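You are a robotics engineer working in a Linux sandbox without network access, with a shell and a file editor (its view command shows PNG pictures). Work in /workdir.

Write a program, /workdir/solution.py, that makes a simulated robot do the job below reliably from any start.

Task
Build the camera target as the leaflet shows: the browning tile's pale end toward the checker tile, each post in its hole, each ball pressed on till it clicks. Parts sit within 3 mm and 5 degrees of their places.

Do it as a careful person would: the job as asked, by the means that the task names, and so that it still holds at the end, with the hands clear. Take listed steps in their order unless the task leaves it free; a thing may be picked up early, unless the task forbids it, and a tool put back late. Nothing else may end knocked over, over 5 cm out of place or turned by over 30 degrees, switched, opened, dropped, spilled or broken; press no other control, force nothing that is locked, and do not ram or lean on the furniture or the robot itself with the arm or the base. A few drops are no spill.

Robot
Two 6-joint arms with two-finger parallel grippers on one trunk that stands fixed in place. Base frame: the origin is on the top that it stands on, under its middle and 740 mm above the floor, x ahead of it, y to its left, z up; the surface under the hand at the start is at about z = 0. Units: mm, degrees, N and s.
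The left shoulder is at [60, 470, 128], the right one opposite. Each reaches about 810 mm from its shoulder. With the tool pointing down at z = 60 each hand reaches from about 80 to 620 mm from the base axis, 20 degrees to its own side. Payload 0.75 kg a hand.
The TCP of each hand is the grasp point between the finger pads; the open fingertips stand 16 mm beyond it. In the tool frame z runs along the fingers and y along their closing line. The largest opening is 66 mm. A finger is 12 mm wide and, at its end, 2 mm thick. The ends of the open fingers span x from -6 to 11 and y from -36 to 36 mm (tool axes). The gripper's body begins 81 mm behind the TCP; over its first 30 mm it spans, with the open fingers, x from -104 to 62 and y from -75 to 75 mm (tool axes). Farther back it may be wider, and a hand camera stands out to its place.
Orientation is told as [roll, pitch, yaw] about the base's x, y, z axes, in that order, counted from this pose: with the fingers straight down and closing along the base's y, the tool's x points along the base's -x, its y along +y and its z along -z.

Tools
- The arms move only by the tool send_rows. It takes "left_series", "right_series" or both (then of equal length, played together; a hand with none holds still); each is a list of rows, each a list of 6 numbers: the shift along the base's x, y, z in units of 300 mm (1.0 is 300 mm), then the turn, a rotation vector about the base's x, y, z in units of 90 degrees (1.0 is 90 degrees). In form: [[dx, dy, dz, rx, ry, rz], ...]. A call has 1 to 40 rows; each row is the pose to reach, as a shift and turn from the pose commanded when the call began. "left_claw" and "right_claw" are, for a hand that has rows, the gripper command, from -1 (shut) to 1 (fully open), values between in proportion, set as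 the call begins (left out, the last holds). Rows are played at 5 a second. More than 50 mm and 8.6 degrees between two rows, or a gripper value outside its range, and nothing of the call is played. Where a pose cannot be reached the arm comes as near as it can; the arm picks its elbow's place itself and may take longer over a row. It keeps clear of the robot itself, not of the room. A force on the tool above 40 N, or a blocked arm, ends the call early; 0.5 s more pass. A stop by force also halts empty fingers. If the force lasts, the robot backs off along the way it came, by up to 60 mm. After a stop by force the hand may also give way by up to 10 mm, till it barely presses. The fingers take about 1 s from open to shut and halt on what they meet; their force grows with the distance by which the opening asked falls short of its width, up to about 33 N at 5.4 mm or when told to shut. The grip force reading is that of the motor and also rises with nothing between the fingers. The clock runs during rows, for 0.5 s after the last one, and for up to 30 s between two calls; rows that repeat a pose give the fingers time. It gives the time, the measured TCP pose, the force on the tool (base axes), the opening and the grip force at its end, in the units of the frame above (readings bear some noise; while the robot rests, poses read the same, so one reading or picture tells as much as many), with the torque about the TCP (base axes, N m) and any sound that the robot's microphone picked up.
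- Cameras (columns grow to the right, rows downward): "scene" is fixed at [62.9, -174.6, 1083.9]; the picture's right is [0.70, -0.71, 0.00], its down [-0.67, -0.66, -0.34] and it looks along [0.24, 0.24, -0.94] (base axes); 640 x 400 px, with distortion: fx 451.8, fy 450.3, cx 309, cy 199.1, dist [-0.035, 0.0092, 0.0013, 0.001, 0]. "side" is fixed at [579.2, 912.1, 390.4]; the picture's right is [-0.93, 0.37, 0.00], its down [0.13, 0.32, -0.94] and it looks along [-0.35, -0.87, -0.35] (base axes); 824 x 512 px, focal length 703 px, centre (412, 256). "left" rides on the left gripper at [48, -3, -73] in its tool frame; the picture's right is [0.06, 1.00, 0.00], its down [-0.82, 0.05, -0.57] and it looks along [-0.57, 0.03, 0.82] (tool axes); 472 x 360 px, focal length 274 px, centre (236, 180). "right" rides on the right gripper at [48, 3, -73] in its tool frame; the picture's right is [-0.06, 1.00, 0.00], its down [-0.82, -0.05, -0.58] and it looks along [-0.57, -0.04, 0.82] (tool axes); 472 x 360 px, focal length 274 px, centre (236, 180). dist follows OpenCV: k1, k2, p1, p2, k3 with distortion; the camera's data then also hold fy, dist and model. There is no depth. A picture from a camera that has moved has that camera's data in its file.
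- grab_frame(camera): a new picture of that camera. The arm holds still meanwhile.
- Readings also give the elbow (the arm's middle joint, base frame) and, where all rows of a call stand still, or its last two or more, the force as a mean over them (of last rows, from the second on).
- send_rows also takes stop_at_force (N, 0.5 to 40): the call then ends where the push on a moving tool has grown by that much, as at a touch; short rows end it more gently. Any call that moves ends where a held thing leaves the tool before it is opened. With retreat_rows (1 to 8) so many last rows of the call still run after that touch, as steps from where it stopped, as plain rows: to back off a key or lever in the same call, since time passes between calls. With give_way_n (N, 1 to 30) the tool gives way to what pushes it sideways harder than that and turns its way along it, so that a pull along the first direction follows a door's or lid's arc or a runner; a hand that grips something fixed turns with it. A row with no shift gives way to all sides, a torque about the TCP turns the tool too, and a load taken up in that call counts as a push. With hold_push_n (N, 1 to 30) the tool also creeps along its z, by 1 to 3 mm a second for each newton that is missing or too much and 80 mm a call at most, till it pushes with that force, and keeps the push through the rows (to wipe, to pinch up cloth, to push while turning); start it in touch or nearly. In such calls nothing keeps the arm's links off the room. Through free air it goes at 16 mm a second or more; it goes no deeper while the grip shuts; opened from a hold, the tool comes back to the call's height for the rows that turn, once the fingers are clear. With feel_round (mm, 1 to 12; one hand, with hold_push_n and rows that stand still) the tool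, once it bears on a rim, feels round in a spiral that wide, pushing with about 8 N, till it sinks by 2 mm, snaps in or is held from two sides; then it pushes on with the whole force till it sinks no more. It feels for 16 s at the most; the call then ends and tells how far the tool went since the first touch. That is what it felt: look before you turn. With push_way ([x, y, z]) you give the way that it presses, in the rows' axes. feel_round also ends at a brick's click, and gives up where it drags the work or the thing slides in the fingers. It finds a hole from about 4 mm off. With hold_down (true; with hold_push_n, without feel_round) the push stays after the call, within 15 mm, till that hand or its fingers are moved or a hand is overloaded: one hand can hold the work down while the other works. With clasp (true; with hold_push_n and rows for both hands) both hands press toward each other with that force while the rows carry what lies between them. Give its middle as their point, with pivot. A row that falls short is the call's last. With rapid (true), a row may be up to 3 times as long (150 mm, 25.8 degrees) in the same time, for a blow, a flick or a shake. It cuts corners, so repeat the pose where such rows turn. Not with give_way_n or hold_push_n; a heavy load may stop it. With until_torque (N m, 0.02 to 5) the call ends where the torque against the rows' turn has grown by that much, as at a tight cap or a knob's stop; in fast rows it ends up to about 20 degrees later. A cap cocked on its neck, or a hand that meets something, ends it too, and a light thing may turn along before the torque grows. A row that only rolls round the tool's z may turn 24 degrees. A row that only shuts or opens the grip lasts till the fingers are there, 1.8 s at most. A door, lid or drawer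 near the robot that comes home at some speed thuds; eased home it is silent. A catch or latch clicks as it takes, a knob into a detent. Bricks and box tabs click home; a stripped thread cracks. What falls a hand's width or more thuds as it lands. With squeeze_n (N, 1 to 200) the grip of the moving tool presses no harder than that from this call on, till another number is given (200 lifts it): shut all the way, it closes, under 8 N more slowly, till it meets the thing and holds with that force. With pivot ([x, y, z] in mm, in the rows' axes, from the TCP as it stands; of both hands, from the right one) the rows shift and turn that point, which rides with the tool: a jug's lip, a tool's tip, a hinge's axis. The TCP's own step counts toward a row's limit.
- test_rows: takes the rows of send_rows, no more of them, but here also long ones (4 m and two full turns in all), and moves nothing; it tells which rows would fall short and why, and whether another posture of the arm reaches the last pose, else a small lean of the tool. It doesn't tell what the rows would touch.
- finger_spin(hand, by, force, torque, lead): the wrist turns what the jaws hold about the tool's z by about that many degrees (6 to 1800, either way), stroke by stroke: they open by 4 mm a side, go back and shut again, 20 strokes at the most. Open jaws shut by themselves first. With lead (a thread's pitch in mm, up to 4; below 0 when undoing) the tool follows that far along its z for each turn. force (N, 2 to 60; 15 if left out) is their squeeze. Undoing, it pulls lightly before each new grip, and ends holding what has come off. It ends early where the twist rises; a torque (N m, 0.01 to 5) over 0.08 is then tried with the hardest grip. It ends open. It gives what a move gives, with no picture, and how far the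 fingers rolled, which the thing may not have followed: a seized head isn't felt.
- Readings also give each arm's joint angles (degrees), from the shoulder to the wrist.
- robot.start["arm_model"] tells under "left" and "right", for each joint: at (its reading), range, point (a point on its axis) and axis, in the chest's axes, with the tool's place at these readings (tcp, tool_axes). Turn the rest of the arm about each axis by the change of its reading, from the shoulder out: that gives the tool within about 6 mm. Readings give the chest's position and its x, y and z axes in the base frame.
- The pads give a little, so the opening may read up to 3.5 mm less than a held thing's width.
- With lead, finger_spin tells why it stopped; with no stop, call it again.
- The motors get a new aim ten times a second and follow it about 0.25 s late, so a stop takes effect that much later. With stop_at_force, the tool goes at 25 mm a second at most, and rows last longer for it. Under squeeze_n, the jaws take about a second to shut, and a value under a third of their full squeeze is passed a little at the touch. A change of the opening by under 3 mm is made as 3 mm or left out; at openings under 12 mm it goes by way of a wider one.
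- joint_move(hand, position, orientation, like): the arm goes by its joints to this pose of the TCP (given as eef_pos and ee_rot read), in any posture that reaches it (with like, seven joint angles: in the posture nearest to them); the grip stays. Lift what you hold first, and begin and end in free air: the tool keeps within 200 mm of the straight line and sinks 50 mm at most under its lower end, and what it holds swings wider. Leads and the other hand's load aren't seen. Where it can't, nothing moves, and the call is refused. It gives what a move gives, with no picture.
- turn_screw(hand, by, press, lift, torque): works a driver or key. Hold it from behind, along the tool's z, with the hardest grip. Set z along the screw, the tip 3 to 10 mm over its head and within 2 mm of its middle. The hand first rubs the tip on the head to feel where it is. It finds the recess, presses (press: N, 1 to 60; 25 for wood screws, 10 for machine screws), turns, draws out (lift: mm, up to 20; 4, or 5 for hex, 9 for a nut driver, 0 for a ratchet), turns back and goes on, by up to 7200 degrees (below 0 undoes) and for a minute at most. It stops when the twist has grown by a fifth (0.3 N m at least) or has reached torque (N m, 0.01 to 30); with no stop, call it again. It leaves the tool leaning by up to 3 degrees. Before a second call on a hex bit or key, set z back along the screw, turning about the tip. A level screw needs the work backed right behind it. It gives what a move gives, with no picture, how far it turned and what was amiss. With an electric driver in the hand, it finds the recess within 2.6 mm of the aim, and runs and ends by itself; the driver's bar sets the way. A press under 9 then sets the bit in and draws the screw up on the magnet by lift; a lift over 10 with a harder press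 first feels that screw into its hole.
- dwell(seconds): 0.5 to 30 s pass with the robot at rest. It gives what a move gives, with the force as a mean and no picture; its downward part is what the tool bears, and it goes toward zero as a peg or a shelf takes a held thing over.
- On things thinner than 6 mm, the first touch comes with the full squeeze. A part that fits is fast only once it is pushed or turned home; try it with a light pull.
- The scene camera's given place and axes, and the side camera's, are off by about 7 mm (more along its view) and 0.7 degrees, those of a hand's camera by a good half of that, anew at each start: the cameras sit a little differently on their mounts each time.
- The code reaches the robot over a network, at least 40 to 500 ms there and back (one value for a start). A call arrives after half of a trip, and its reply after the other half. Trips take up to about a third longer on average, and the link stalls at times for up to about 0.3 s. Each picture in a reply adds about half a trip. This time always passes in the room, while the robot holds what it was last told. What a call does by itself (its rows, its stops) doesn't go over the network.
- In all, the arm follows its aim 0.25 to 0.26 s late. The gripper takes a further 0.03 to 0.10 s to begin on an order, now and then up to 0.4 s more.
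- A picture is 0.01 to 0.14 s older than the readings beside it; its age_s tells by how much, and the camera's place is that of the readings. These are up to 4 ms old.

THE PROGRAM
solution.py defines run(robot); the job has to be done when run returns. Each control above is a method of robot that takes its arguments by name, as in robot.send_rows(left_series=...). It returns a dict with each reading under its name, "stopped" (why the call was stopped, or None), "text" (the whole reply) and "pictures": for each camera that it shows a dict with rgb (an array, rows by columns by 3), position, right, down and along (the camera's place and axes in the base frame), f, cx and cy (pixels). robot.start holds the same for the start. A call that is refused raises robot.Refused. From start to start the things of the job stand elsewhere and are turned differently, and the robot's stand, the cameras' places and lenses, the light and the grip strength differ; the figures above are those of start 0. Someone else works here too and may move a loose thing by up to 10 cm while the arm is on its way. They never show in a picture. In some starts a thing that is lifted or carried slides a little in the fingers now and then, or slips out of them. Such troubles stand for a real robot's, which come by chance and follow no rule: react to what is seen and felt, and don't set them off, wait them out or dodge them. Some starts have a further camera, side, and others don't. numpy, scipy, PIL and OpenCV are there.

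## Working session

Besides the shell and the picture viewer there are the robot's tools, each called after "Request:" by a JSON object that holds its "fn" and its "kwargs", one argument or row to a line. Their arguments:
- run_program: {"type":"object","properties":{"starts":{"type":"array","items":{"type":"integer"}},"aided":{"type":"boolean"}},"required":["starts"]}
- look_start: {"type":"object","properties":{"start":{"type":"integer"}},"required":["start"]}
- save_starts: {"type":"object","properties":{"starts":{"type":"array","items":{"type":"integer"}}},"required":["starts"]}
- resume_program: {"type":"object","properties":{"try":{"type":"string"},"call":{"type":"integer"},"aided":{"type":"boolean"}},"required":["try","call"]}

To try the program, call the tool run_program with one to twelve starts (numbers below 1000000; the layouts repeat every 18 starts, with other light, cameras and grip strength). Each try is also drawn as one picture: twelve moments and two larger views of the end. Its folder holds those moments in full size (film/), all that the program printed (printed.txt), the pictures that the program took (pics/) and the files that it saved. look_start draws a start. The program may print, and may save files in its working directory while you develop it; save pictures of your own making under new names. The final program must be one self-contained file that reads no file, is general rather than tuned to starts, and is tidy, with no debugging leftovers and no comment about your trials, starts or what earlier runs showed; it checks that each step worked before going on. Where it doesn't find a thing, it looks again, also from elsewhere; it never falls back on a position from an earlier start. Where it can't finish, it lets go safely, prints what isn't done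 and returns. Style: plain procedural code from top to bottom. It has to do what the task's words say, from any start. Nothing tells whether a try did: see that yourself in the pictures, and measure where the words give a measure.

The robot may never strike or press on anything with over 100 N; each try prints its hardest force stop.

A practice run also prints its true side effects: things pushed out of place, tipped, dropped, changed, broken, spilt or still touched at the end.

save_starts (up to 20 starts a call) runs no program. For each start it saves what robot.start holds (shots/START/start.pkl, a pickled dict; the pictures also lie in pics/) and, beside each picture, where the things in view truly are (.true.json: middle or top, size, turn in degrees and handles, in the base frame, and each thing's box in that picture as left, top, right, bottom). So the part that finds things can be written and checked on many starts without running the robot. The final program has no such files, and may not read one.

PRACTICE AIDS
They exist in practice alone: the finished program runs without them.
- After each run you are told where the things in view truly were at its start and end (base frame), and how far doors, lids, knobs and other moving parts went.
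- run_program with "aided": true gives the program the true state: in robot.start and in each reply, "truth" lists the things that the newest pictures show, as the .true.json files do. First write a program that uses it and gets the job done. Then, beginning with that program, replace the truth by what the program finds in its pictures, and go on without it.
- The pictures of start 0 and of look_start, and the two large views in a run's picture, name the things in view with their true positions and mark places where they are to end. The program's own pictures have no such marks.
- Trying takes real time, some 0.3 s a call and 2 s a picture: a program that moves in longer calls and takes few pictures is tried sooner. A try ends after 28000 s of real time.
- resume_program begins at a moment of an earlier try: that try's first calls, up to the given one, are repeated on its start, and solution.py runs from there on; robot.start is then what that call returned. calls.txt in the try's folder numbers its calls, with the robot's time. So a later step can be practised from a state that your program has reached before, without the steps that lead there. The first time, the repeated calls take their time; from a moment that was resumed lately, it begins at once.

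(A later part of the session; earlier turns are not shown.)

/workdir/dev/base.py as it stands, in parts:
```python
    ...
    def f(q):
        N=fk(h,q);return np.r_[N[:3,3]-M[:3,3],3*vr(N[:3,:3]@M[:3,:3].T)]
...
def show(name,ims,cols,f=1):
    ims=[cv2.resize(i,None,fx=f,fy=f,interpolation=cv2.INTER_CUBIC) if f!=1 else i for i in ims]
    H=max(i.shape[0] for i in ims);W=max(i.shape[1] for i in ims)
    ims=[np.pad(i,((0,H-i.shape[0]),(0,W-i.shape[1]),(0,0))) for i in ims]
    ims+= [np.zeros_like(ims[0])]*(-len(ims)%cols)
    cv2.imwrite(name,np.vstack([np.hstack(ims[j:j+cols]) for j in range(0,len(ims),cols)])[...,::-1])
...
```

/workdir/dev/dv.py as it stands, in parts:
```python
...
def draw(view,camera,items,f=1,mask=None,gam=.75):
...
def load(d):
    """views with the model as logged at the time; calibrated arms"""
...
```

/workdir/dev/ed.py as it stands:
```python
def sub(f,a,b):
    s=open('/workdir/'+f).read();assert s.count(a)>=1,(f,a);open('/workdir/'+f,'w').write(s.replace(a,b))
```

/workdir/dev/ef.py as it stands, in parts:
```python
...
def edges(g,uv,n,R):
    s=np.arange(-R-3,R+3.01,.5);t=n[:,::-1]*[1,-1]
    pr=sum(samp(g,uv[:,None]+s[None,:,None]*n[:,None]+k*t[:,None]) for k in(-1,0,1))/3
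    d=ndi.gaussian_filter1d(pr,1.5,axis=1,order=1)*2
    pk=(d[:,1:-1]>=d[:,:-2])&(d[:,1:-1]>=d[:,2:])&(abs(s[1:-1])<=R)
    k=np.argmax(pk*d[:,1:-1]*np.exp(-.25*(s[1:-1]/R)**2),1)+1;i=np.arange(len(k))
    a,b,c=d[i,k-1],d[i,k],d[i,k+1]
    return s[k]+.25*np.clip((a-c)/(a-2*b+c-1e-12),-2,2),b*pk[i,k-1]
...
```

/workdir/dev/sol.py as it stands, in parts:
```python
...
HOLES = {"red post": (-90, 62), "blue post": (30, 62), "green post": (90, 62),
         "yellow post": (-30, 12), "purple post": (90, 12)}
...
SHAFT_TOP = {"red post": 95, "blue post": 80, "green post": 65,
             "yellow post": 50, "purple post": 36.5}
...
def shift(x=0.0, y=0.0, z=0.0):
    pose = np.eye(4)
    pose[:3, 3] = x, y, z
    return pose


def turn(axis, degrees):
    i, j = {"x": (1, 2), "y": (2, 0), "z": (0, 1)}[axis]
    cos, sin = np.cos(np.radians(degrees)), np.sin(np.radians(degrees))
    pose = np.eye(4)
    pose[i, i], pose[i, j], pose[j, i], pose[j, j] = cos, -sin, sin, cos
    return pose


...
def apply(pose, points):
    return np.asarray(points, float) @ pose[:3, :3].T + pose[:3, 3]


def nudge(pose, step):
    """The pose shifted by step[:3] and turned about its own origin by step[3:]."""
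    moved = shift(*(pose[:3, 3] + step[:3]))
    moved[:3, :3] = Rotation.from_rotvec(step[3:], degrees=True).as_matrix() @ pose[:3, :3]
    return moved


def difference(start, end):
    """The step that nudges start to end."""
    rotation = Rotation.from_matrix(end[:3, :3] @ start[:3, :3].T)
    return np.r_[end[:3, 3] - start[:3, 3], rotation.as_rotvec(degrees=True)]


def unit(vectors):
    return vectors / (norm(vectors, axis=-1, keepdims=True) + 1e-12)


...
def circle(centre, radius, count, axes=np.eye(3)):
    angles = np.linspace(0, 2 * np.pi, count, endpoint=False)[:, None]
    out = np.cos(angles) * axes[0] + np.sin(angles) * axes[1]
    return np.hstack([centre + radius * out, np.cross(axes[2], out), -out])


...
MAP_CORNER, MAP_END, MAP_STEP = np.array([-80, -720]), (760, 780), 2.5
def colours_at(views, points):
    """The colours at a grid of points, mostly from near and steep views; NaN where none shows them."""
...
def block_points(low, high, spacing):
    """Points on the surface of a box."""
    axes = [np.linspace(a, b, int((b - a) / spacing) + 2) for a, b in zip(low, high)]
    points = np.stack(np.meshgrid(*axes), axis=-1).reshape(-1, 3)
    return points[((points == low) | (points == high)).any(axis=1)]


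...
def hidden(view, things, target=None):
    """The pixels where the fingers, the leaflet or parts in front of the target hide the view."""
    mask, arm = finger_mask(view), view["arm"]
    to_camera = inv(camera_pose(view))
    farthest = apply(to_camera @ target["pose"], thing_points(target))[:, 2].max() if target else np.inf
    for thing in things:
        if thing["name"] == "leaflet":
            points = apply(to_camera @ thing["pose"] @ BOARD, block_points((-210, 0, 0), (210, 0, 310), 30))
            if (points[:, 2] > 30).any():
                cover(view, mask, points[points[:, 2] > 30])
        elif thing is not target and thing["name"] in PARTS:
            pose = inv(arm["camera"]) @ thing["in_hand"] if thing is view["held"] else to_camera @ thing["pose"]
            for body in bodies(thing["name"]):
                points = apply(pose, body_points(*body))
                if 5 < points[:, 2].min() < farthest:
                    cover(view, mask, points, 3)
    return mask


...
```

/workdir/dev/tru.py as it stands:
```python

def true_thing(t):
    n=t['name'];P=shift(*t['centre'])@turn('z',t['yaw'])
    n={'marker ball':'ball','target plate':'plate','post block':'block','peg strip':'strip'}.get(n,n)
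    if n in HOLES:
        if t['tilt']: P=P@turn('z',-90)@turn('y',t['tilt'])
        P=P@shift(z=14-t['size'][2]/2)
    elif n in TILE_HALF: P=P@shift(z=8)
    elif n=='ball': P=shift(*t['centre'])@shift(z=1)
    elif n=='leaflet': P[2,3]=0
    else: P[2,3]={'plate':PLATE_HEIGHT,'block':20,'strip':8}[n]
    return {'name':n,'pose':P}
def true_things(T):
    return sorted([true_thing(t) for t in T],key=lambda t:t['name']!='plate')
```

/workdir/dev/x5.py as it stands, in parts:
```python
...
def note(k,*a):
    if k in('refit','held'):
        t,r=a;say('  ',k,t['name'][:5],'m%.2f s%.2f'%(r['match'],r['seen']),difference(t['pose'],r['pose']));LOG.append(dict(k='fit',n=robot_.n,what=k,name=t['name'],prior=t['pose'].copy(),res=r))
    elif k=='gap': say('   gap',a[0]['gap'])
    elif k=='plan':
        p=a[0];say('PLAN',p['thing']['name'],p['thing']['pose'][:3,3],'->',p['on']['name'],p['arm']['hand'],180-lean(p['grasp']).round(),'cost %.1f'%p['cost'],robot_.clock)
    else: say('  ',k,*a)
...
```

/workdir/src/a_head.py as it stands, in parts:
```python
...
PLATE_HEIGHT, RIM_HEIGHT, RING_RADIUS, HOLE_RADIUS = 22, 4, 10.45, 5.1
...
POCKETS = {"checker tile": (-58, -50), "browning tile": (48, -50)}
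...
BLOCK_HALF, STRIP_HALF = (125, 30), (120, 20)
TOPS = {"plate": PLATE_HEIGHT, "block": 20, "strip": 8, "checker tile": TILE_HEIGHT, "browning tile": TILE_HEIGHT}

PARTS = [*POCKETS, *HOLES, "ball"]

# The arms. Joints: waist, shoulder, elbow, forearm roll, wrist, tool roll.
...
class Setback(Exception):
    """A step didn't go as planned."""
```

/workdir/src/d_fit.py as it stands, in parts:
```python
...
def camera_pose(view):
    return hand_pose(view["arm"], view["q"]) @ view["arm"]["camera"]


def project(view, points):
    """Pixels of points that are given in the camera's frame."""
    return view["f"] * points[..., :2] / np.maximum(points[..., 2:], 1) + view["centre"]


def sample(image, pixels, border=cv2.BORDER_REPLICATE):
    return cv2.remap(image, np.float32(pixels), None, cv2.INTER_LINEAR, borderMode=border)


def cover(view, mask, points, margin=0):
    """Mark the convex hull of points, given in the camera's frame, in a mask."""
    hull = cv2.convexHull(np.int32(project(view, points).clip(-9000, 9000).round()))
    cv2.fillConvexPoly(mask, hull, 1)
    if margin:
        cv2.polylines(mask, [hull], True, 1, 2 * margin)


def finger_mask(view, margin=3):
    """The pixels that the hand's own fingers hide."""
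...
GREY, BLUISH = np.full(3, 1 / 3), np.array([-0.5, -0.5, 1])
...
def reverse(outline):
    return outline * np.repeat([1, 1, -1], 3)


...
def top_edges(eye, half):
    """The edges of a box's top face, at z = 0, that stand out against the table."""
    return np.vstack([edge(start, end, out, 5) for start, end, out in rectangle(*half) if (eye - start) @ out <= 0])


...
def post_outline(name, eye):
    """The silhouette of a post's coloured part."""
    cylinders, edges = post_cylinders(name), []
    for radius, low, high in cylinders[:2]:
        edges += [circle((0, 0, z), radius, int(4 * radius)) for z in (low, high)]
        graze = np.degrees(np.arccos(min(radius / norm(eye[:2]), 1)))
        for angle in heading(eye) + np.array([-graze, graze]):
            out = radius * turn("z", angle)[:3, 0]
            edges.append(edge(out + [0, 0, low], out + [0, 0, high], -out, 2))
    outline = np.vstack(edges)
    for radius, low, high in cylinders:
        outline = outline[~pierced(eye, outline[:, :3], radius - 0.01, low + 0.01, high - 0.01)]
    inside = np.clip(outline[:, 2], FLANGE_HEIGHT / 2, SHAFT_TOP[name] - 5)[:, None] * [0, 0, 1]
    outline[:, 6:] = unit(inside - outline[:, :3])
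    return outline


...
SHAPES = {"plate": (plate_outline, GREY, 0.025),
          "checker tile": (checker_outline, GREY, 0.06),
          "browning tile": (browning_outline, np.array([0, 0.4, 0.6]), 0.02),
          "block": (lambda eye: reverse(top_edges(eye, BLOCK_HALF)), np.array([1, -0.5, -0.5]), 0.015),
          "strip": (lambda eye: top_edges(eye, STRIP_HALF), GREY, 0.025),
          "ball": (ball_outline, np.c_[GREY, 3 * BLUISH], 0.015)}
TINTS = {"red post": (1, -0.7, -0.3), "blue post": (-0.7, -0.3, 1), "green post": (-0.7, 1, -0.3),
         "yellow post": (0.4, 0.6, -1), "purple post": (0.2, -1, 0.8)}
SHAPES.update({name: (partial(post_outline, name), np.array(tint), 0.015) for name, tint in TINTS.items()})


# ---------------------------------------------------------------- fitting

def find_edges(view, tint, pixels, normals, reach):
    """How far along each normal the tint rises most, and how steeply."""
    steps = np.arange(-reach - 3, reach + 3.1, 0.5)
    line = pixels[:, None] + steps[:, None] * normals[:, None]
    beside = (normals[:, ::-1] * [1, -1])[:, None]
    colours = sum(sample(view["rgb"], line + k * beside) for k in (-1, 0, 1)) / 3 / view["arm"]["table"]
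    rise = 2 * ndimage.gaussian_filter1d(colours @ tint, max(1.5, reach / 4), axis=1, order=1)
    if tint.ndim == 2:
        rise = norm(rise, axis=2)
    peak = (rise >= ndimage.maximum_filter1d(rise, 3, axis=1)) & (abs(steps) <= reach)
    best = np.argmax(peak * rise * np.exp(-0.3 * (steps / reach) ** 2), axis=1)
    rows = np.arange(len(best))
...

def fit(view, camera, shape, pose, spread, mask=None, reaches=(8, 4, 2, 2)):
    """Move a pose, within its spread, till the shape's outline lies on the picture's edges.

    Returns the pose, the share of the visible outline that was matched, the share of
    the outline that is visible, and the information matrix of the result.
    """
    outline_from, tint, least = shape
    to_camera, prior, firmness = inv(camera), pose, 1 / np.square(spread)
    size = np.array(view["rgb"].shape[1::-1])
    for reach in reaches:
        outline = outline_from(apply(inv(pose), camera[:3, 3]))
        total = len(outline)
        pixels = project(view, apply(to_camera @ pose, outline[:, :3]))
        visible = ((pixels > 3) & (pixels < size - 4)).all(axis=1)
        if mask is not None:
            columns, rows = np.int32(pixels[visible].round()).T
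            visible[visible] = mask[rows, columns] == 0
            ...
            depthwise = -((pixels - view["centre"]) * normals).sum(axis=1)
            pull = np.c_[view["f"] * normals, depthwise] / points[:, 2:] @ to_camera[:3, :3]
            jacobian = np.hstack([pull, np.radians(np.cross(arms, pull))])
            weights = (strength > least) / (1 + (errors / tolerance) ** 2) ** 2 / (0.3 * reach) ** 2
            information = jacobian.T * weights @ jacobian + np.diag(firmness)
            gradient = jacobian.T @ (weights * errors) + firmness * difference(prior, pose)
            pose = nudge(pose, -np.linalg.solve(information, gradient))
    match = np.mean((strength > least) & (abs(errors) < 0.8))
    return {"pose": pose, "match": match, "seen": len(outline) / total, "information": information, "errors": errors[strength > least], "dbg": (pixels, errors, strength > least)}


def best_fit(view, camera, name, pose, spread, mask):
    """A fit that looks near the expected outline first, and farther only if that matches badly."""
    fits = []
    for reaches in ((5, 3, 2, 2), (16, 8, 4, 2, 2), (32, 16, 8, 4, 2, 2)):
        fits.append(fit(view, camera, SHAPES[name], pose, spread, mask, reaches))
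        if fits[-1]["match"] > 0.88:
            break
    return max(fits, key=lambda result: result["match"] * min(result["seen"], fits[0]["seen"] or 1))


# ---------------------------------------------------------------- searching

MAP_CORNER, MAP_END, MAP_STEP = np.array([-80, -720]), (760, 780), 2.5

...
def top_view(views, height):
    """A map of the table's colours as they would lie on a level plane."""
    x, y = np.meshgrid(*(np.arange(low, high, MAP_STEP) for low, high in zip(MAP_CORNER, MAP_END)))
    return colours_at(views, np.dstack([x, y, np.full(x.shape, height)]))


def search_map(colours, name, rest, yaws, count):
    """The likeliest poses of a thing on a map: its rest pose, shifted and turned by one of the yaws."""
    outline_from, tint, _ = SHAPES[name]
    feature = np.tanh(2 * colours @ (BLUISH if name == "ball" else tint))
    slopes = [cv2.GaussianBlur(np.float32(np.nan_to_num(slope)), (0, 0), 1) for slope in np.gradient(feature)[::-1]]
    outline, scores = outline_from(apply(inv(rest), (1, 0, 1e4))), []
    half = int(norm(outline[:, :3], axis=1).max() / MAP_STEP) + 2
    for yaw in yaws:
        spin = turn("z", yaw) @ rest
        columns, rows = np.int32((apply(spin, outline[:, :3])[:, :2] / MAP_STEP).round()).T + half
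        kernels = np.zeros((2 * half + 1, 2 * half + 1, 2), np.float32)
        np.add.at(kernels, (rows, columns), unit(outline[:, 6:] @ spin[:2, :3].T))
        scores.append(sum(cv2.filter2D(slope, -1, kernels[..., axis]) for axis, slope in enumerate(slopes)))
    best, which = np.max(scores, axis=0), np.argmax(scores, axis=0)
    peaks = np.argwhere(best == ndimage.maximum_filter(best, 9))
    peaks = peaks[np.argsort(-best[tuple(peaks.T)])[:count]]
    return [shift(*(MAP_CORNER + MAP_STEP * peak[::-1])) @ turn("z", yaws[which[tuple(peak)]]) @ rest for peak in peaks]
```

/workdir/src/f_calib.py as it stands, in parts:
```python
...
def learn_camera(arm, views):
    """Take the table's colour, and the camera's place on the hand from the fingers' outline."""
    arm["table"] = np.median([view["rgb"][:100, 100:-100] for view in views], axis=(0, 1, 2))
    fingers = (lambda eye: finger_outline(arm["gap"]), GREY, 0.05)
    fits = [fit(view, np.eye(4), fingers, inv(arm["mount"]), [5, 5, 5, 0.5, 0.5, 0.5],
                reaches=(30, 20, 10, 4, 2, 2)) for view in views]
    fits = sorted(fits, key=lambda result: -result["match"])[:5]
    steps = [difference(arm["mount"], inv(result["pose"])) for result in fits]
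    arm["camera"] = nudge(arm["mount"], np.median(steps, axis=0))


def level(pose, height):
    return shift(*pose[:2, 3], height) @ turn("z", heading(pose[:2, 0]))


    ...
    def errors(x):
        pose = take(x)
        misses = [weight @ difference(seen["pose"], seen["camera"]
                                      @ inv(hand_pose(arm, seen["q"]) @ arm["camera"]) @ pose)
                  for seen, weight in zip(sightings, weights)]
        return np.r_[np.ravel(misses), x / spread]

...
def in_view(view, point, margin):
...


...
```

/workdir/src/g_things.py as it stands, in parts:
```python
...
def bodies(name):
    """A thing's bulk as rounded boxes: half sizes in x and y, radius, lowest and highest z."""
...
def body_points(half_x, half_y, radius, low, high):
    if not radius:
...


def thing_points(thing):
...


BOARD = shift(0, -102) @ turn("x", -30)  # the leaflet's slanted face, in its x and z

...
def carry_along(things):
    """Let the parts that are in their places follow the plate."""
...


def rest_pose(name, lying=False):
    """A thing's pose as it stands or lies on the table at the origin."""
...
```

View /workdir/tmp/a.png

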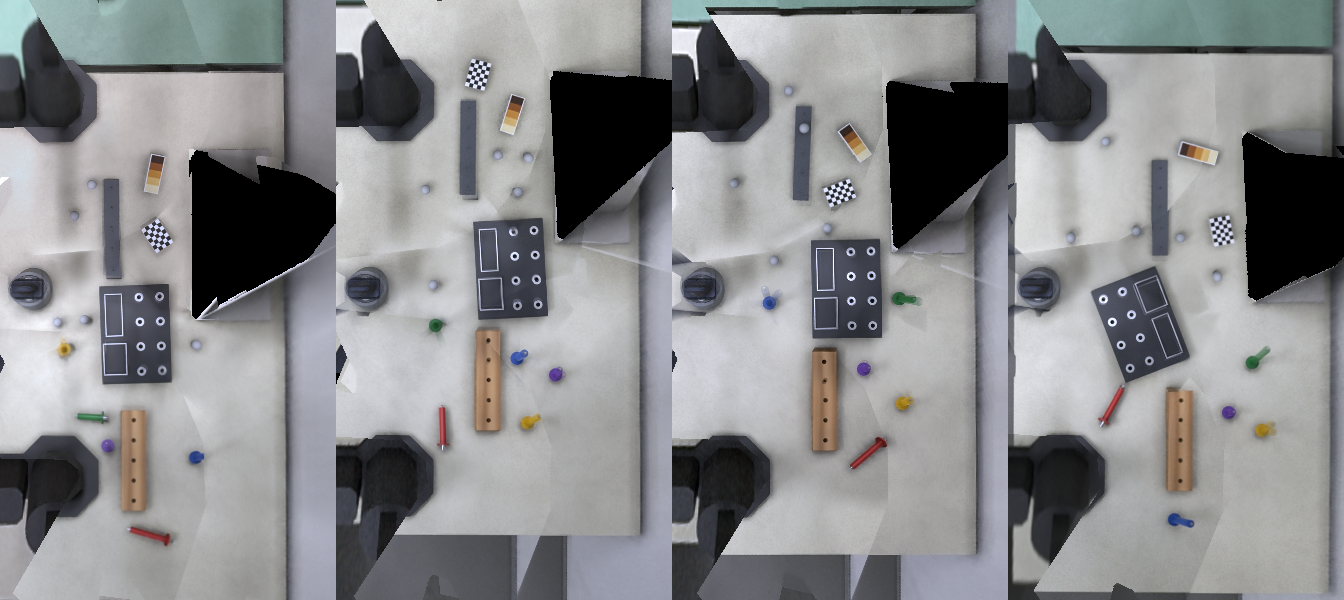

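```bash
cd /workdir; cat > tmp/d4.py <<'E'
import sys;sys.path.insert(0,'dev')
from dv import *
def get(s):
    V,T=pickle.load(open(f'tmp/s_{s}.pkl','rb'))
    for v in V: v['rgb']=np.float32(v['rgb'])
    return V,T
ALL=sorted(int(f[6:-4]) for f in glob.glob('tmp/s_*.pkl'))
if __name__=='__main__':
  S={}
  for s in ALL:
    V,T=get(s)
    for v in V: v['mask']=hidden(v,[t for t in T if t['name']=='leaflet'])
    for t in T:
        n=t['name']
        if n in HOLES: P={n:[(0,0,z) for z in np.linspace(2,SHAFT_TOP[n]-5,8)]}
        elif n=='ball': P={n:circle((0,0,0),5,8)[:,:3]}
        elif n=='browning tile': P={f'bro{i}':[(x,y,0) for y in(-8,0,8)] for i,x in enumerate(np.linspace(-36.8,36.8,5))}
        elif n in('strip','block'): P={n:[(x,y,0) for x in range(-100,101,25) for y in(-10,10)]}
        elif n=='plate': P={n:[(x,-18,0) for x in range(-100,101,25)]}
        else: continue
        for k,p in P.items(): S.setdefault(k,[]).append(np.nanmedian(colours_at(V,apply(t['pose'],p)[None])[0],axis=0))
  for k,c in sorted(S.items()):
    c=np.array(c);b=c.mean(axis=1,keepdims=True);ch=c/b
    print('%-12s'%k,len(c),np.nanmedian(c,axis=0),'bright',np.nanpercentile(b,[0,50,100]),'chroma',np.nanmedian(ch,axis=0),np.nanmin(ch,axis=0),np.nanmax(ch,axis=0))
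E
python tmp/d4.py
```

```text
ball         100 [0.91 0.94 1.06] bright [0.81 0.97 1.21] chroma [0.94 0.97 1.1 ] [0.92 0.96 1.07] [0.97 0.98 1.11]
block        20 [0.93 0.74 0.58] bright [0.67 0.75 0.79] chroma [1.24 0.98 0.78] [1.22 0.97 0.76] [1.25 0.99 0.8 ]
blue post    20 [0.31 0.45 0.86] bright [0.45 0.54 0.66] chroma [0.59 0.84 1.58] [0.49 0.82 1.46] [0.67 0.87 1.69]
bro0         20 [1.26 1.22 1.11] bright [1.05 1.2  1.33] chroma [1.04 1.02 0.93] [1.   1.01 0.92] [1.07 1.03 0.97]
bro1         20 [1.18 1.01 0.7 ] bright [0.85 0.96 1.09] chroma [1.23 1.05 0.72] [1.19 1.04 0.7 ] [1.26 1.06 0.75]
bro2         20 [1.04 0.77 0.41] bright [0.68 0.74 0.87] chroma [1.41 1.03 0.56] [1.36 1.01 0.53] [1.44 1.05 0.6 ]
bro3         20 [0.76 0.48 0.3 ] bright [0.45 0.51 0.62] chroma [1.49 0.93 0.58] [1.41 0.92 0.54] [1.52 0.95 0.66]
bro4         20 [0.36 0.29 0.27] bright [0.25 0.3  0.39] chroma [1.18 0.93 0.89] [1.11 0.91 0.81] [1.22 0.96 0.96]
green post   20 [0.31 0.61 0.38] bright [0.35 0.44 0.71] chroma [0.74 1.38 0.88] [0.62 1.14 0.82] [0.88 1.53 0.99]
plate        20 [0.39 0.4  0.46] bright [0.34 0.42 0.5 ] chroma [0.93 0.96 1.11] [0.92 0.95 1.09] [0.95 0.97 1.12]
purple post  20 [0.54 0.37 0.85] bright [0.44 0.59 0.68] chroma [0.92 0.64 1.44] [0.9  0.58 1.31] [0.97 0.77 1.5 ]
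red post     20 [0.94 0.35 0.37] bright [0.46 0.55 0.74] chroma [1.69 0.63 0.68] [1.48 0.59 0.59] [1.81 0.72 0.8 ]
strip        20 [0.47 0.49 0.57] bright [0.47 0.51 0.55] chroma [0.92 0.97 1.12] [0.91 0.96 1.1 ] [0.94 0.97 1.13]
yellow post  20 [1.01 0.81 0.24] bright [0.55 0.7  0.9 ] chroma [1.46 1.17 0.36] [1.26 1.07 0.25] [1.53 1.22 0.67]
```

```bash
cd /workdir; cp -r src tmp/src_016; cat dev/ed.py; cat > tmp/e1.py <<'E'
import sys;sys.path.insert(0,'dev')
from ed import sub
f='src/d_fit.py'
sub(f,'''out + [0, 0, high], -out, 2))''','''out + [0, 0, high], -out, min(2, (high - low) / 6)))''')
sub(f,'''          "strip": (lambda eye: top_edges(eye, STRIP_HALF), GREY, 0.025),''','''          "strip": (lambda eye: reverse(top_edges(eye, STRIP_HALF)), -GREY, 0.025),''')
sub(f,'''for name, tint in TINTS.items()})
''','''for name, tint in TINTS.items()})

# The colours of the plain things, as shares of the table's red, green and blue.
COLOURS = {"block": (0.93, 0.74, 0.58), "strip": (0.47, 0.49, 0.57), "ball": (0.91, 0.94, 1.06),
           "red post": (0.94, 0.35, 0.37), "blue post": (0.31, 0.45, 0.86), "green post": (0.31, 0.61, 0.38),
           "yellow post": (1.01, 0.81, 0.24), "purple post": (0.54, 0.37, 0.85)}


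def likeness(colours, name):
    """How nearly colours are those of a plain thing, from 0 to 1."""
    own = np.array(COLOURS[name])
    hue, brightness = own / own.mean(), colours.mean(axis=-1, keepdims=True) + 1e-3
    off_hue = norm(colours / brightness - hue, axis=-1) / (0.03 + 0.27 * norm(hue - 1))
    off_brightness = np.log(brightness[..., 0] / own.mean()) / (0.2 + 0.35 * norm(hue - 1))
    return np.exp(-(off_hue ** 2 + off_brightness ** 2) / 2)
''')
sub(f,'''def fit(view, camera, shape, pose, spread, mask=None, reaches=(8, 4, 2, 2)):
    """Move a pose, within its spread, till the shape's outline lies on the picture's edges.
''','''def fit(view, camera, shape, prior, spread, mask, reaches, start=None):
    """Move a pose, within its spread round a prior, till the shape's outline lies on the picture's edges.
''')
sub(f,'''    to_camera, prior, firmness = inv(camera), pose, 1 / np.square(spread)
''','''    to_camera, firmness = inv(camera), 1 / np.square(spread)
    pose = prior if start is None else start
''')
sub(f,''', "information": information, "errors": errors[strength > least], "dbg": (pixels, errors, strength > least)}''',''', "information": information}''')
s=open(f).read();a=s.index('def best_fit');b=s.index('# ---------------------------------------------------------------- searching')
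s=s[:a]+'''def best_fit(view, camera, name, pose, spread, mask):
    """A fit near the expected outline; if that matches badly, also over a wider range and at other depths."""
    attempt = partial(fit, view, camera, SHAPES[name], pose, spread, mask)
    sight = unit(pose[:3, 3] - camera[:3, 3])
    best = first = attempt((5, 3, 2, 2))
    for reaches, deeper in (((16, 8, 4, 2, 2), 0), ((32, 16, 8, 4, 2, 2), 0), ((5, 3, 2, 2), -4), ((5, 3, 2, 2), 4)):
        if best["match"] < 0.93:
            other = attempt(reaches, shift(*deeper * sight) @ best["pose"] if deeper else pose)
            best = max(best, other, key=lambda result: result["match"] * min(result["seen"], first["seen"] or 1))
    return best


'''+s[b:]
open(f,'w').write(s)
sub(f,'''    feature = np.tanh(2 * colours @ (BLUISH if name == "ball" else tint))
''','''    feature = likeness(colours, name) if name in COLOURS else colours @ tint
''')
sub('src/f_calib.py','''[5, 5, 5, 0.5, 0.5, 0.5],
                reaches=(30, 20, 10, 4, 2, 2))''','''[5, 5, 5, 0.5, 0.5, 0.5],
                None, (30, 20, 10, 4, 2, 2))''')
E
python tmp/e1.py
cat > src/h_find.py <<'E'


# ---------------------------------------------------------------- finding things

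def hidden(view, things, target=None):
    """The pixels where the fingers, the leaflet or parts in front of the target hide the view."""
    mask, arm = finger_mask(view), view["arm"]
    to_camera = inv(camera_pose(view))
    farthest = apply(to_camera @ target["pose"], thing_points(target))[:, 2].max() if target else np.inf
    for thing in things:
        if thing["name"] == "leaflet":
            points = apply(to_camera @ thing["pose"] @ BOARD, block_points((-210, 0, 0), (210, 0, 310), 30))
            if (points[:, 2] > 30).any():
                cover(view, mask, points[points[:, 2] > 30])
        elif thing is not target and thing["name"] in PARTS:
            pose = inv(arm["camera"]) @ thing["in_hand"] if thing is view["held"] else to_camera @ thing["pose"]
            for body in bodies(thing["name"]):
                points = apply(pose, body_points(*body))
                if 5 < points[:, 2].min() < farthest:
                    cover(view, mask, points, 3)
    return mask


def find_leaflet(views):
    """The leaflet by its three dark drawings and the bare paper round them; None if it isn't seen."""
    dark = [(x + 36 * u + 7.3 * v, z - 17 * v - 8.3 * u)
            for x, z in ((-135, 197), (0, 62)) for u in (-1, -0.3, 0.3, 1) for v in (-1, 1)]
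    dark += [(x, z) for x in (80, 134, 187) for z in (37, 72, 108)]
    bright = [(120, 292), (190, 280), (-130, 255), (0, 245), (-190, 60), (-75, 30), (0, 130), (130, 20),
              (-150, 155), (-200, 235), (-80, 240), (-190, 160), (40, 105), (-20, 25), (200, 120), (66, 40)]
    pattern = apply(BOARD, np.insert(dark + bright, 1, 0, axis=1))
    best = np.array([580, 0, -90])
    for reach, step in (((150, 500, 10), (12, 12, 10)), ((15, 15, 9), (3, 3, 1.5))):
        x, y, yaws = (np.arange(b - r, b + r + 1, s) for b, r, s in zip(best, reach, step))
        spots = np.array([(i, j, 0) for i in x for j in y])
        scores = []
        for yaw in yaws:
            grey = colours_at(views, spots[:, None] + apply(turn("z", yaw), pattern)).mean(axis=2)
            grey = np.nan_to_num(grey, nan=0.7).clip(0.35, 1)
            scores.append(grey[:, len(dark):].mean(axis=1) - grey[:, :len(dark)].mean(axis=1))
        which, spot = np.unravel_index(np.argmax(scores), np.shape(scores))
        best = np.r_[spots[spot, :2], yaws[which]]
    note("leaflet", np.max(scores))
    return {"name": "leaflet", "pose": shift(*best[:2]) @ turn("z", best[2])} if np.max(scores) > 0.4 else None


def colour_match(view, name, pose, mask):
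    """The share of a plain thing's surface, just inside its outline, that shows its colour."""
    camera = camera_pose(view)
    outline = SHAPES[name][0](apply(inv(pose), camera[:3, 3]))
    pixels = project(view, apply(inv(camera) @ pose, outline[:, :3] + 6 * outline[:, 6:]))[None]
    clear = sample(1 - mask, pixels, cv2.BORDER_CONSTANT) > 0
    alike = likeness(sample(view["rgb"], pixels) / view["arm"]["table"], name) > 0.15
    return (alike & clear).sum() / max(clear.sum(), 1)


def verify(views, thing, things):
    """Fit a thing in the pictures that show it best. Returns how well they bear it out, from 0 to 1."""
    name, pose, fits = thing["name"], thing["pose"], []
    spread, floor = np.array([8, 8, 4, 2, 2, 6]), np.diag(np.repeat([1.5, 0.3], 3) ** 2)
    for view in sorted(views, key=lambda view: norm((camera_pose(view) - pose)[:3, 3])):
        if len(fits) < 4 and in_view(view, pose[:3, 3], 0):
            mask = hidden(view, things, thing)
            result = fit(view, camera_pose(view), SHAPES[name], pose, spread, mask, (6, 3, 2, 2))
            if name in COLOURS:
                result["match"] *= min(colour_match(view, name, result["pose"], mask) + 0.2, 1)
            if result["seen"] > (0.2 if name == "plate" else 0.5):
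                fits.append(result)
    good = [result for result in fits if result["match"] > 0.55]
    if good:
        weights = [inv(2 * inv(result["information"]) + floor) for result in good]
        pulls = [weight @ difference(pose, result["pose"]) for weight, result in zip(weights, good)]
        thing["pose"] = nudge(pose, np.linalg.solve(sum(weights), sum(pulls)))
    note("verify", thing, fits)
    return np.mean(sorted([0.5] + [result["match"] for result in fits])[-2:]) if fits else 0


def guesses(colours, name, things):
    """The poses that the map suggests for a thing, on the table or on what lies there."""
    yaws = range(0, 360 if name in ("plate", "browning tile") else 180, 4) if name in TOPS else [0]
    poses = search_map(colours, name, rest_pose(name), yaws, 16 if name == "ball" else 3)
    if name in HOLES:
        poses += search_map(colours, name, rest_pose(name, lying=True), range(0, 360, 6), 3)
    floors = [thing for thing in things if name in PARTS and thing["name"] in ("plate", "block", "strip")]
    for pose in poses:
        under = [TOPS[thing["name"]] for thing in floors
                 if (abs(apply(inv(thing["pose"]), pose[:3, 3])[:2]) < bodies(thing["name"])[0][:2]).all()]
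        yield shift(z=max(under, default=0)) @ pose


def find_plate(views, colours, things):
    """Find the plate again, with all that is on it."""
    plate, found = things[0], []
    for pose in [plate["pose"], *guesses(colours, "plate", things)]:
        plate["pose"] = pose
        carry_along(things)
        found.append((verify(views, plate, things), plate["pose"]))
    score, pose = max(found, key=lambda pair: pair[0])
    plate["pose"] = level(pose if score > 0.55 else found[0][1], PLATE_HEIGHT)
    carry_along(things)
    if score <= 0.55:
        raise Setback("the plate isn't seen")


def take_stock(views, known):
    """All things as the pictures of a survey show them. What was known serves as further guesses."""
    held = [thing for thing in known if any(view["held"] is thing for view in views)]
    for view in views:
        view["mask"] = finger_mask(view)
    leaflet = find_leaflet(views)
    if not leaflet:
        raise Setback("the leaflet isn't seen")
    things = [known[0], leaflet] + [thing for thing in known if "on" in thing]
    for view in views:
        view["mask"] = hidden(view, [leaflet] + [view["held"]] * bool(view["held"]))
    colours = top_view(views, 15)
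    find_plate(views, colours, things)
    for name in ("block", "strip", *PARTS):
        placed = [thing for thing in things if thing["name"] == name]
        poses = [thing["pose"] for thing in known if thing["name"] == name and "on" not in thing]
        loose = [{"name": name, "pose": pose} for pose in [*poses, *guesses(colours, name, things)]]
        # A part that went into its place counts as there unless it is clearly seen elsewhere.
        scores = [max(verify(views, thing, things) + 0.2, 0.7) for thing in placed]
        carry_along(things)
        scores += [verify(views, thing, things + held) for thing in loose]
        things = [thing for thing in things if thing["name"] != name]
        chosen = [thing for thing in held if thing["name"] == name]
        for score, thing in sorted(zip(scores, placed + loose), key=lambda pair: -pair[0]):
            parts = [other for other in things + chosen if other["name"] in PARTS and not among(other, held)]
            free = "on" in thing or all(norm(middle(thing) - middle(other)) > 18 for other in parts)
            note("candidate", thing, score, free)
            if score > 0.6 and free and len(chosen) < COUNTS.get(name, 1):
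                chosen.append(thing)
        things += chosen
    return things
E
python - <<'E'
import sys;sys.path.insert(0,'dev')
from ed import sub
sub('src/g_things.py','''BOARD = shift''','''def middle(thing):
    return apply(thing["pose"], thing_points(thing).mean(axis=0))


def among(thing, things):
    return any(thing is other for other in things)


BOARD = shift''')
sub('src/a_head.py','''PARTS = [*POCKETS, *HOLES, "ball"]
''','''COUNTS = {**dict.fromkeys([*POCKETS, *HOLES], 1), "ball": len(HOLES)}
PARTS = list(COUNTS)
''')
E
dev/mk.sh
cat > tmp/d5.py <<'E'
import sys;sys.path.insert(0,'tmp')
from d4 import *
for s in map(int,sys.argv[1:]):
    V,T=get(s);t0=time.time();C={}
    def nt(k,*a):
        if k=='candidate': C.setdefault(a[0]['name'],[]).append(a)
    sol.note=nt
    th=take_stock(V,[{'name':'plate','pose':T[0]['pose'].copy()}]);o='%d pl %.1f'%(s,norm((th[0]['pose']-T[0]['pose'])[:3,3]))
    for n in['block','strip',*PARTS]:
        tr=[t for t in T if t['name']==n];F=[t for t in th if t['name']==n]
        def err(f):
            t=min(tr,key=lambda t:norm(middle(t)-middle(f)));e=difference(t['pose'],f['pose'])
            ang=np.degrees(np.arccos(np.clip(t['pose'][:3,2]@f['pose'][:3,2],-1,1))) if n in HOLES else (e[5]+90)%180-90 if n!='browning tile' and n!='ball' else e[5]*(n!='ball')
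            return norm(middle(t)-middle(f)),abs(ang)
        sc=min([c[1] for c in C[n] if among(c[0],F)],default=0);bad=max([c[1] for c in C[n] if c[2] and (err(c[0])[0]>12 or err(c[0])[1]>25)],default=0)
        w=np.max([err(f) for f in F],axis=0) if F else (99,99)
        o+=f" {n[:3]} {sc*100:.0f}/{bad*100:.0f}"+(' !!%d,%.0f,%.0f'%(len(F),*w) if len(F)!=len(tr) or w[0]>7 or w[1]>12 else '')
    print(o,'%.0fs'%(time.time()-t0),flush=True)
    pickle.dump(th,open(f'tmp/th_{s}.pkl','wb'))
E
(python tmp/d5.py 37 38 39 40 41 42 43 44 46 49 > tmp/o1.txt 2>&1 &) ; python tmp/d5.py 50 52 54 55 59 61 67 69 70 71 > tmp/o2.txt 2>&1; sleep 15; cat tmp/o1.txt tmp/o2.txt
```

```text
def sub(f,a,b):
    s=open('/workdir/'+f).read();assert s.count(a)>=1,(f,a);open('/workdir/'+f,'w').write(s.replace(a,b))
37 pl 0.2 blo 100/82 str 100/79 che 100/0 bro 0/38 !!0,99,99 red 99/38 blu 100/91 gre 92/92 !!1,4,26 yel 99/44 pur 100/42 bal 72/48 57s
38 pl 0.2 blo 100/92 str 100/92 che 100/75 bro 96/42 red 97/38 blu 100/63 gre 100/50 yel 100/62 pur 100/25 bal 78/55 55s
39 pl 0.2 blo 100/84 str 100/74 che 100/75 bro 0/42 !!0,99,99 red 99/52 blu 100/63 gre 100/43 yel 97/43 pur 100/25 bal 78/50 !!4,2,0 53s
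40 pl 0.3 blo 100/98 str 100/83 che 100/0 bro 0/38 !!0,99,99 red 95/34 blu 100/59 gre 100/51 yel 99/66 pur 98/59 bal 74/50 39s
41 pl 0.2 blo 100/89 str 100/93 che 100/77 bro 0/42 !!0,99,99 red 96/37 blu 100/50 gre 100/81 yel 100/53 pur 100/28 bal 71/45 50s
42 pl 0.3 blo 100/85 str 100/94 che 100/0 bro 0/38 !!0,99,99 red 98/35 blu 100/53 gre 100/41 yel 100/44 pur 90/65 bal 74/57 !!4,2,0 52s
43 pl 0.3 blo 100/83 str 100/62 che 100/0 bro 0/45 !!0,99,99 red 100/36 blu 100/48 gre 100/37 yel 100/45 pur 100/57 bal 62/62 !!4,920,0 53s
44 pl 0.1 blo 100/95 str 100/52 che 100/0 bro 0/33 !!0,99,99 red 99/36 blu 100/67 gre 100/39 yel 100/72 pur 100/55 bal 79/48 48s
46 pl 0.1 blo 100/87 str 100/69 che 100/75 bro 94/38 red 77/44 blu 100/49 gre 100/37 yel 93/38 pur 100/27 bal 78/47 50s
49 pl 0.2 blo 100/81 str 100/67 che 100/0 bro 0/32 !!0,99,99 red 93/48 blu 100/65 gre 100/37 yel 97/48 pur 86/36 !!1,3,13 bal 76/45 50s
50 pl 0.2 blo 100/88 str 94/60 che 100/0 bro 0/42 !!0,99,99 red 99/45 blu 98/49 gre 100/78 yel 100/67 pur 99/27 bal 63/48 57s
52 pl 0.3 blo 100/57 str 100/87 che 100/30 bro 97/43 red 100/41 blu 100/38 gre 100/35 yel 100/39 pur 99/99 !!1,4,152 bal 66/47 !!4,3,0 55s
54 pl 0.0 blo 100/90 str 100/45 che 100/76 bro 0/34 !!0,99,99 red 93/29 blu 100/78 gre 100/38 yel 89/49 pur 100/25 bal 75/51 52s
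55 pl 0.1 blo 100/71 str 100/79 che 100/0 bro 98/31 red 100/37 blu 100/89 gre 97/97 !!1,3,26 yel 92/54 pur 100/39 bal 76/46 49s
59 pl 0.3 blo 100/95 str 100/98 che 100/76 bro 0/48 !!0,99,99 red 97/40 blu 100/49 gre 100/59 yel 100/72 pur 100/26 bal 68/49 49s
61 pl 0.2 blo 100/100 str 100/80 che 100/0 bro 0/38 !!0,99,99 red 99/38 blu 98/51 gre 100/38 yel 100/50 pur 100/27 bal 62/54 !!4,3,0 51s
67 pl 0.1 blo 100/92 str 100/68 che 100/0 bro 0/40 !!0,99,99 red 89/44 blu 100/63 gre 100/41 yel 98/44 pur 89/39 !!1,3,13 bal 63/49 54s
69 pl 0.2 blo 100/87 str 100/94 che 100/75 bro 0/45 !!0,99,99 red 98/32 blu 100/50 gre 100/41 yel 98/51 pur 100/25 bal 76/45 46s
70 pl 0.1 blo 100/90 str 100/83 che 100/78 bro 0/42 !!0,99,99 red 100/45 blu 100/47 gre 100/71 yel 100/43 pur 98/98 !!1,4,152 bal 62/63 !!5,464,0 45s
71 pl 0.2 blo 100/93 str 100/83 che 100/75 bro 0/43 !!0,99,99 red 99/36 blu 100/68 gre 100/48 yel 98/45 pur 100/25 bal 77/52 !!4,3,0 52s
```

```bash
cd /workdir; cat > tmp/d6.py <<'E'
import sys;sys.path.insert(0,'tmp')
from d4 import *
ims=[]
for s in map(int,sys.argv[1:]):
    V,T=get(s)
    for v in V: v['mask']=hidden(v,[t for t in T if t['name']=='leaflet'])
    C=top_view(V,15);pickle.dump(C,open(f'tmp/c_{s}.pkl','wb'))
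    im=np.uint8(np.nan_to_num(C*170).clip(0,255));lk=np.uint8(np.nan_to_num(likeness(C,'ball'))*255)[...,None].repeat(3,2)
    for n,I in(('browning tile',im),('ball',lk)):
        for i,p in enumerate(guesses(C,n,[])):
            u=tuple(int(x) for x in (p[:2,3]-MAP_CORNER)/MAP_STEP);cv2.circle(I,u,9,(255,0,0),1);cv2.putText(I,str(i),(u[0]+8,u[1]),0,.4,(255,0,0))
    for t in T:
        if t['name']=='ball': cv2.circle(lk,tuple(int(x) for x in (t['pose'][:2,3]-MAP_CORNER)/MAP_STEP),12,(0,255,0),1)
    ims+=[im,lk]
show('tmp/a.png',ims,4)
E
python tmp/d6.py 39 43
```

```text
(no output)
```

View /workdir/tmp/a.png

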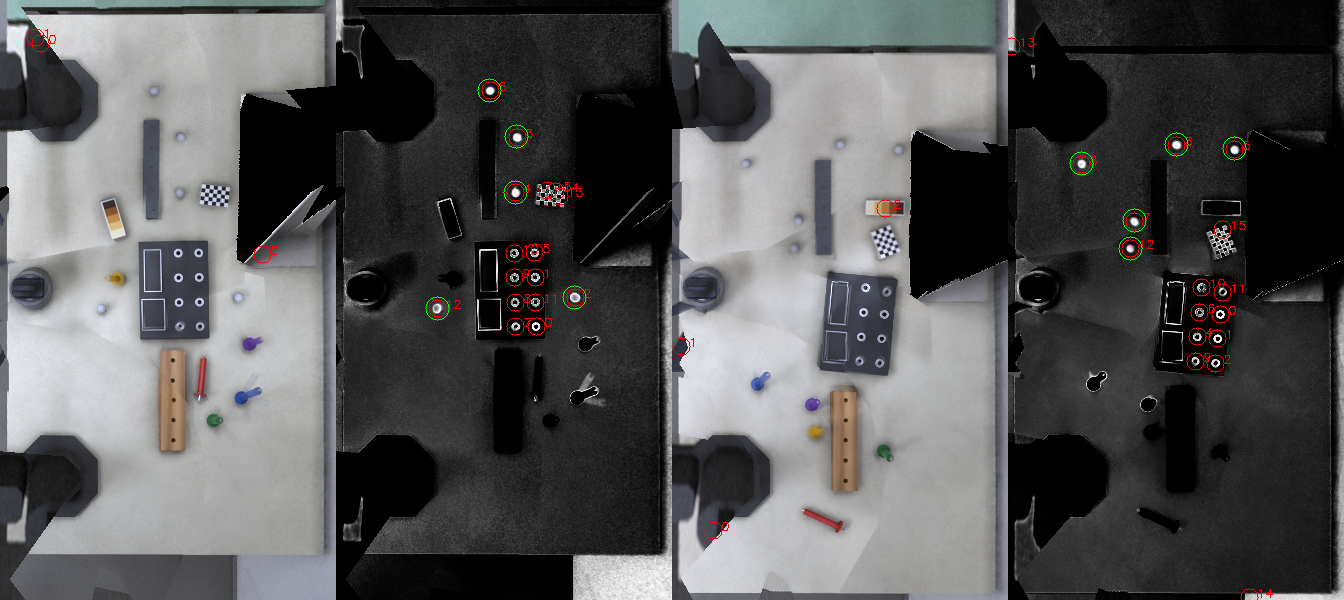

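```bash
cd /workdir; cat > tmp/d7.py <<'E'
import sys;sys.path.insert(0,'tmp')
from d4 import *
s=43;V,T=get(s);C=pickle.load(open(f'tmp/c_{s}.pkl','rb'))
t=[t for t in T if t['name']=='browning tile'][0]
sol.note=lambda k,th,fits:print([(round(f['match'],2),round(f['seen'],2)) for f in fits],end=' ')
for p in guesses(C,'browning tile',[]):
    th={'name':'browning tile','pose':p};print(difference(t['pose'],p),verify(V,th,T[:1]+[x for x in T if x['name']=='leaflet']))
ims=[]
for s in(39,43,61):
  V,T=get(s)
  for t in T:
    if t['name']=='ball':
        th=dict(t);print(s,t['pose'][:3,3],verify(V,th,[x for x in T if x['name']=='leaflet']))
        for v in [v for v in sorted(V,key=lambda v:norm((camera_pose(v)-t['pose'])[:3,3])) if in_view(v,t['pose'][:3,3],16)][:4]:
            r=fit(v,camera_pose(v),SHAPES['ball'],t['pose'],[8,8,4,2,2,6],None,(6,3,2,2));u=project(v,apply(inv(camera_pose(v)),t['pose'][:3,3])).astype(int)
            im=draw(v,camera_pose(v),[(SHAPES['ball'],r['pose'])],3);im=np.pad(im,((60,60),(60,60),(0,0)))[u[1]*3:u[1]*3+120,u[0]*3:u[0]*3+120].copy()
            cv2.putText(im,'%.2f %.2f'%(r['match'],colour_match(v,'ball',r['pose'],finger_mask(v))),(2,10),0,.4,(255,0,0));ims.append(im)
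show('tmp/a.png',ims,12)
E
python tmp/d7.py | cut -c1-150
```

```text
[(np.float64(0.2), 1.0), (np.float64(0.15), 1.0)] [-429.5  806.     0.     0.     0.   -49. ] 0.35
[(np.float64(0.09), 0.96), (np.float64(0.28), 1.0)] [-509.5  346.     0.     0.     0.   119. ] 0.3875
[(np.float64(0.98), 1.0), (np.float64(0.97), 1.0), (np.float64(0.98), 0.99), (np.float64(0.9), 1.0)] [ 0.5  1.   0.   0.   0.  -1. ] 0.979096638655462
[(np.float64(0.92), 1.0), (np.float64(0.92), 1.0), (np.float64(1.0), 1.0), (np.float64(0.71), 1.0)] 39 [173.  50.  15.] 0.9583333333333333
[(np.float64(0.42), 1.0), (np.float64(0.35), 1.0), (np.float64(0.42), 1.0), (np.float64(0.69), 1.0)] 39 [ 304. -494.   15.] 0.5934461805555555
[(np.float64(0.85), 1.0), (np.float64(0.48), 1.0), (np.float64(0.61), 0.69), (np.float64(0.77), 1.0)] 39 [516.  23.  15.] 0.8113715277777778
[(np.float64(0.67), 1.0), (np.float64(0.83), 0.85), (np.float64(0.61), 0.58), (np.float64(0.83), 1.0)] 39 [ 369. -238.   15.] 0.8313008130081301
[(np.float64(0.33), 1.0), (np.float64(0.75), 1.0), (np.float64(0.81), 1.0), (np.float64(0.7), 1.0)] 39 [ 371. -378.   15.] 0.78125
[(np.float64(0.4), 1.0), (np.float64(0.65), 1.0), (np.float64(0.42), 1.0), (np.float64(0.5), 1.0)] 43 [ 486. -348.   15.] 0.5729166666666667
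[(np.float64(0.42), 1.0), (np.float64(0.43), 0.92), (np.float64(0.69), 1.0), (np.float64(0.5), 1.0)] 43 [ 340. -360.   15.] 0.59375
[(np.float64(0.46), 1.0), (np.float64(0.39), 0.69), (np.float64(0.71), 1.0), (np.float64(0.92), 1.0)] 43 [ 236. -168.   15.] 0.8125
[(np.float64(0.67), 1.0), (np.float64(0.57), 0.62), (np.float64(0.54), 0.58), (np.float64(0.75), 1.0)] 43 [ 226. -100.   15.] 0.7083333333333333
[(np.float64(0.65), 1.0), (np.float64(0.75), 1.0), (np.float64(0.79), 1.0)] 43 [ 104. -311.   15.] 0.7708333333333333
[(np.float64(0.38), 1.0), (np.float64(0.54), 1.0), (np.float64(0.4), 1.0), (np.float64(0.56), 1.0)] 61 [ 486. -348.   15.] 0.5520833333333333
[(np.float64(0.4), 1.0), (np.float64(0.54), 1.0), (np.float64(0.46), 1.0), (np.float64(0.75), 1.0)] 61 [ 340. -360.   15.] 0.6458333333333333
[(np.float64(1.0), 1.0), (np.float64(0.73), 1.0), (np.float64(0.58), 1.0), (np.float64(0.75), 1.0)] 61 [ 236. -168.   15.] 0.875
[(np.float64(0.9), 0.6), (np.float64(0.44), 1.0), (np.float64(0.53), 0.79), (np.float64(0.62), 1.0)] 61 [ 226. -100.   15.] 0.7607758620689655
[(np.float64(0.5), 1.0), (np.float64(0.88), 1.0), (np.float64(0.77), 1.0)] 61 [ 104. -311.   15.] 0.8229166666666667
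```

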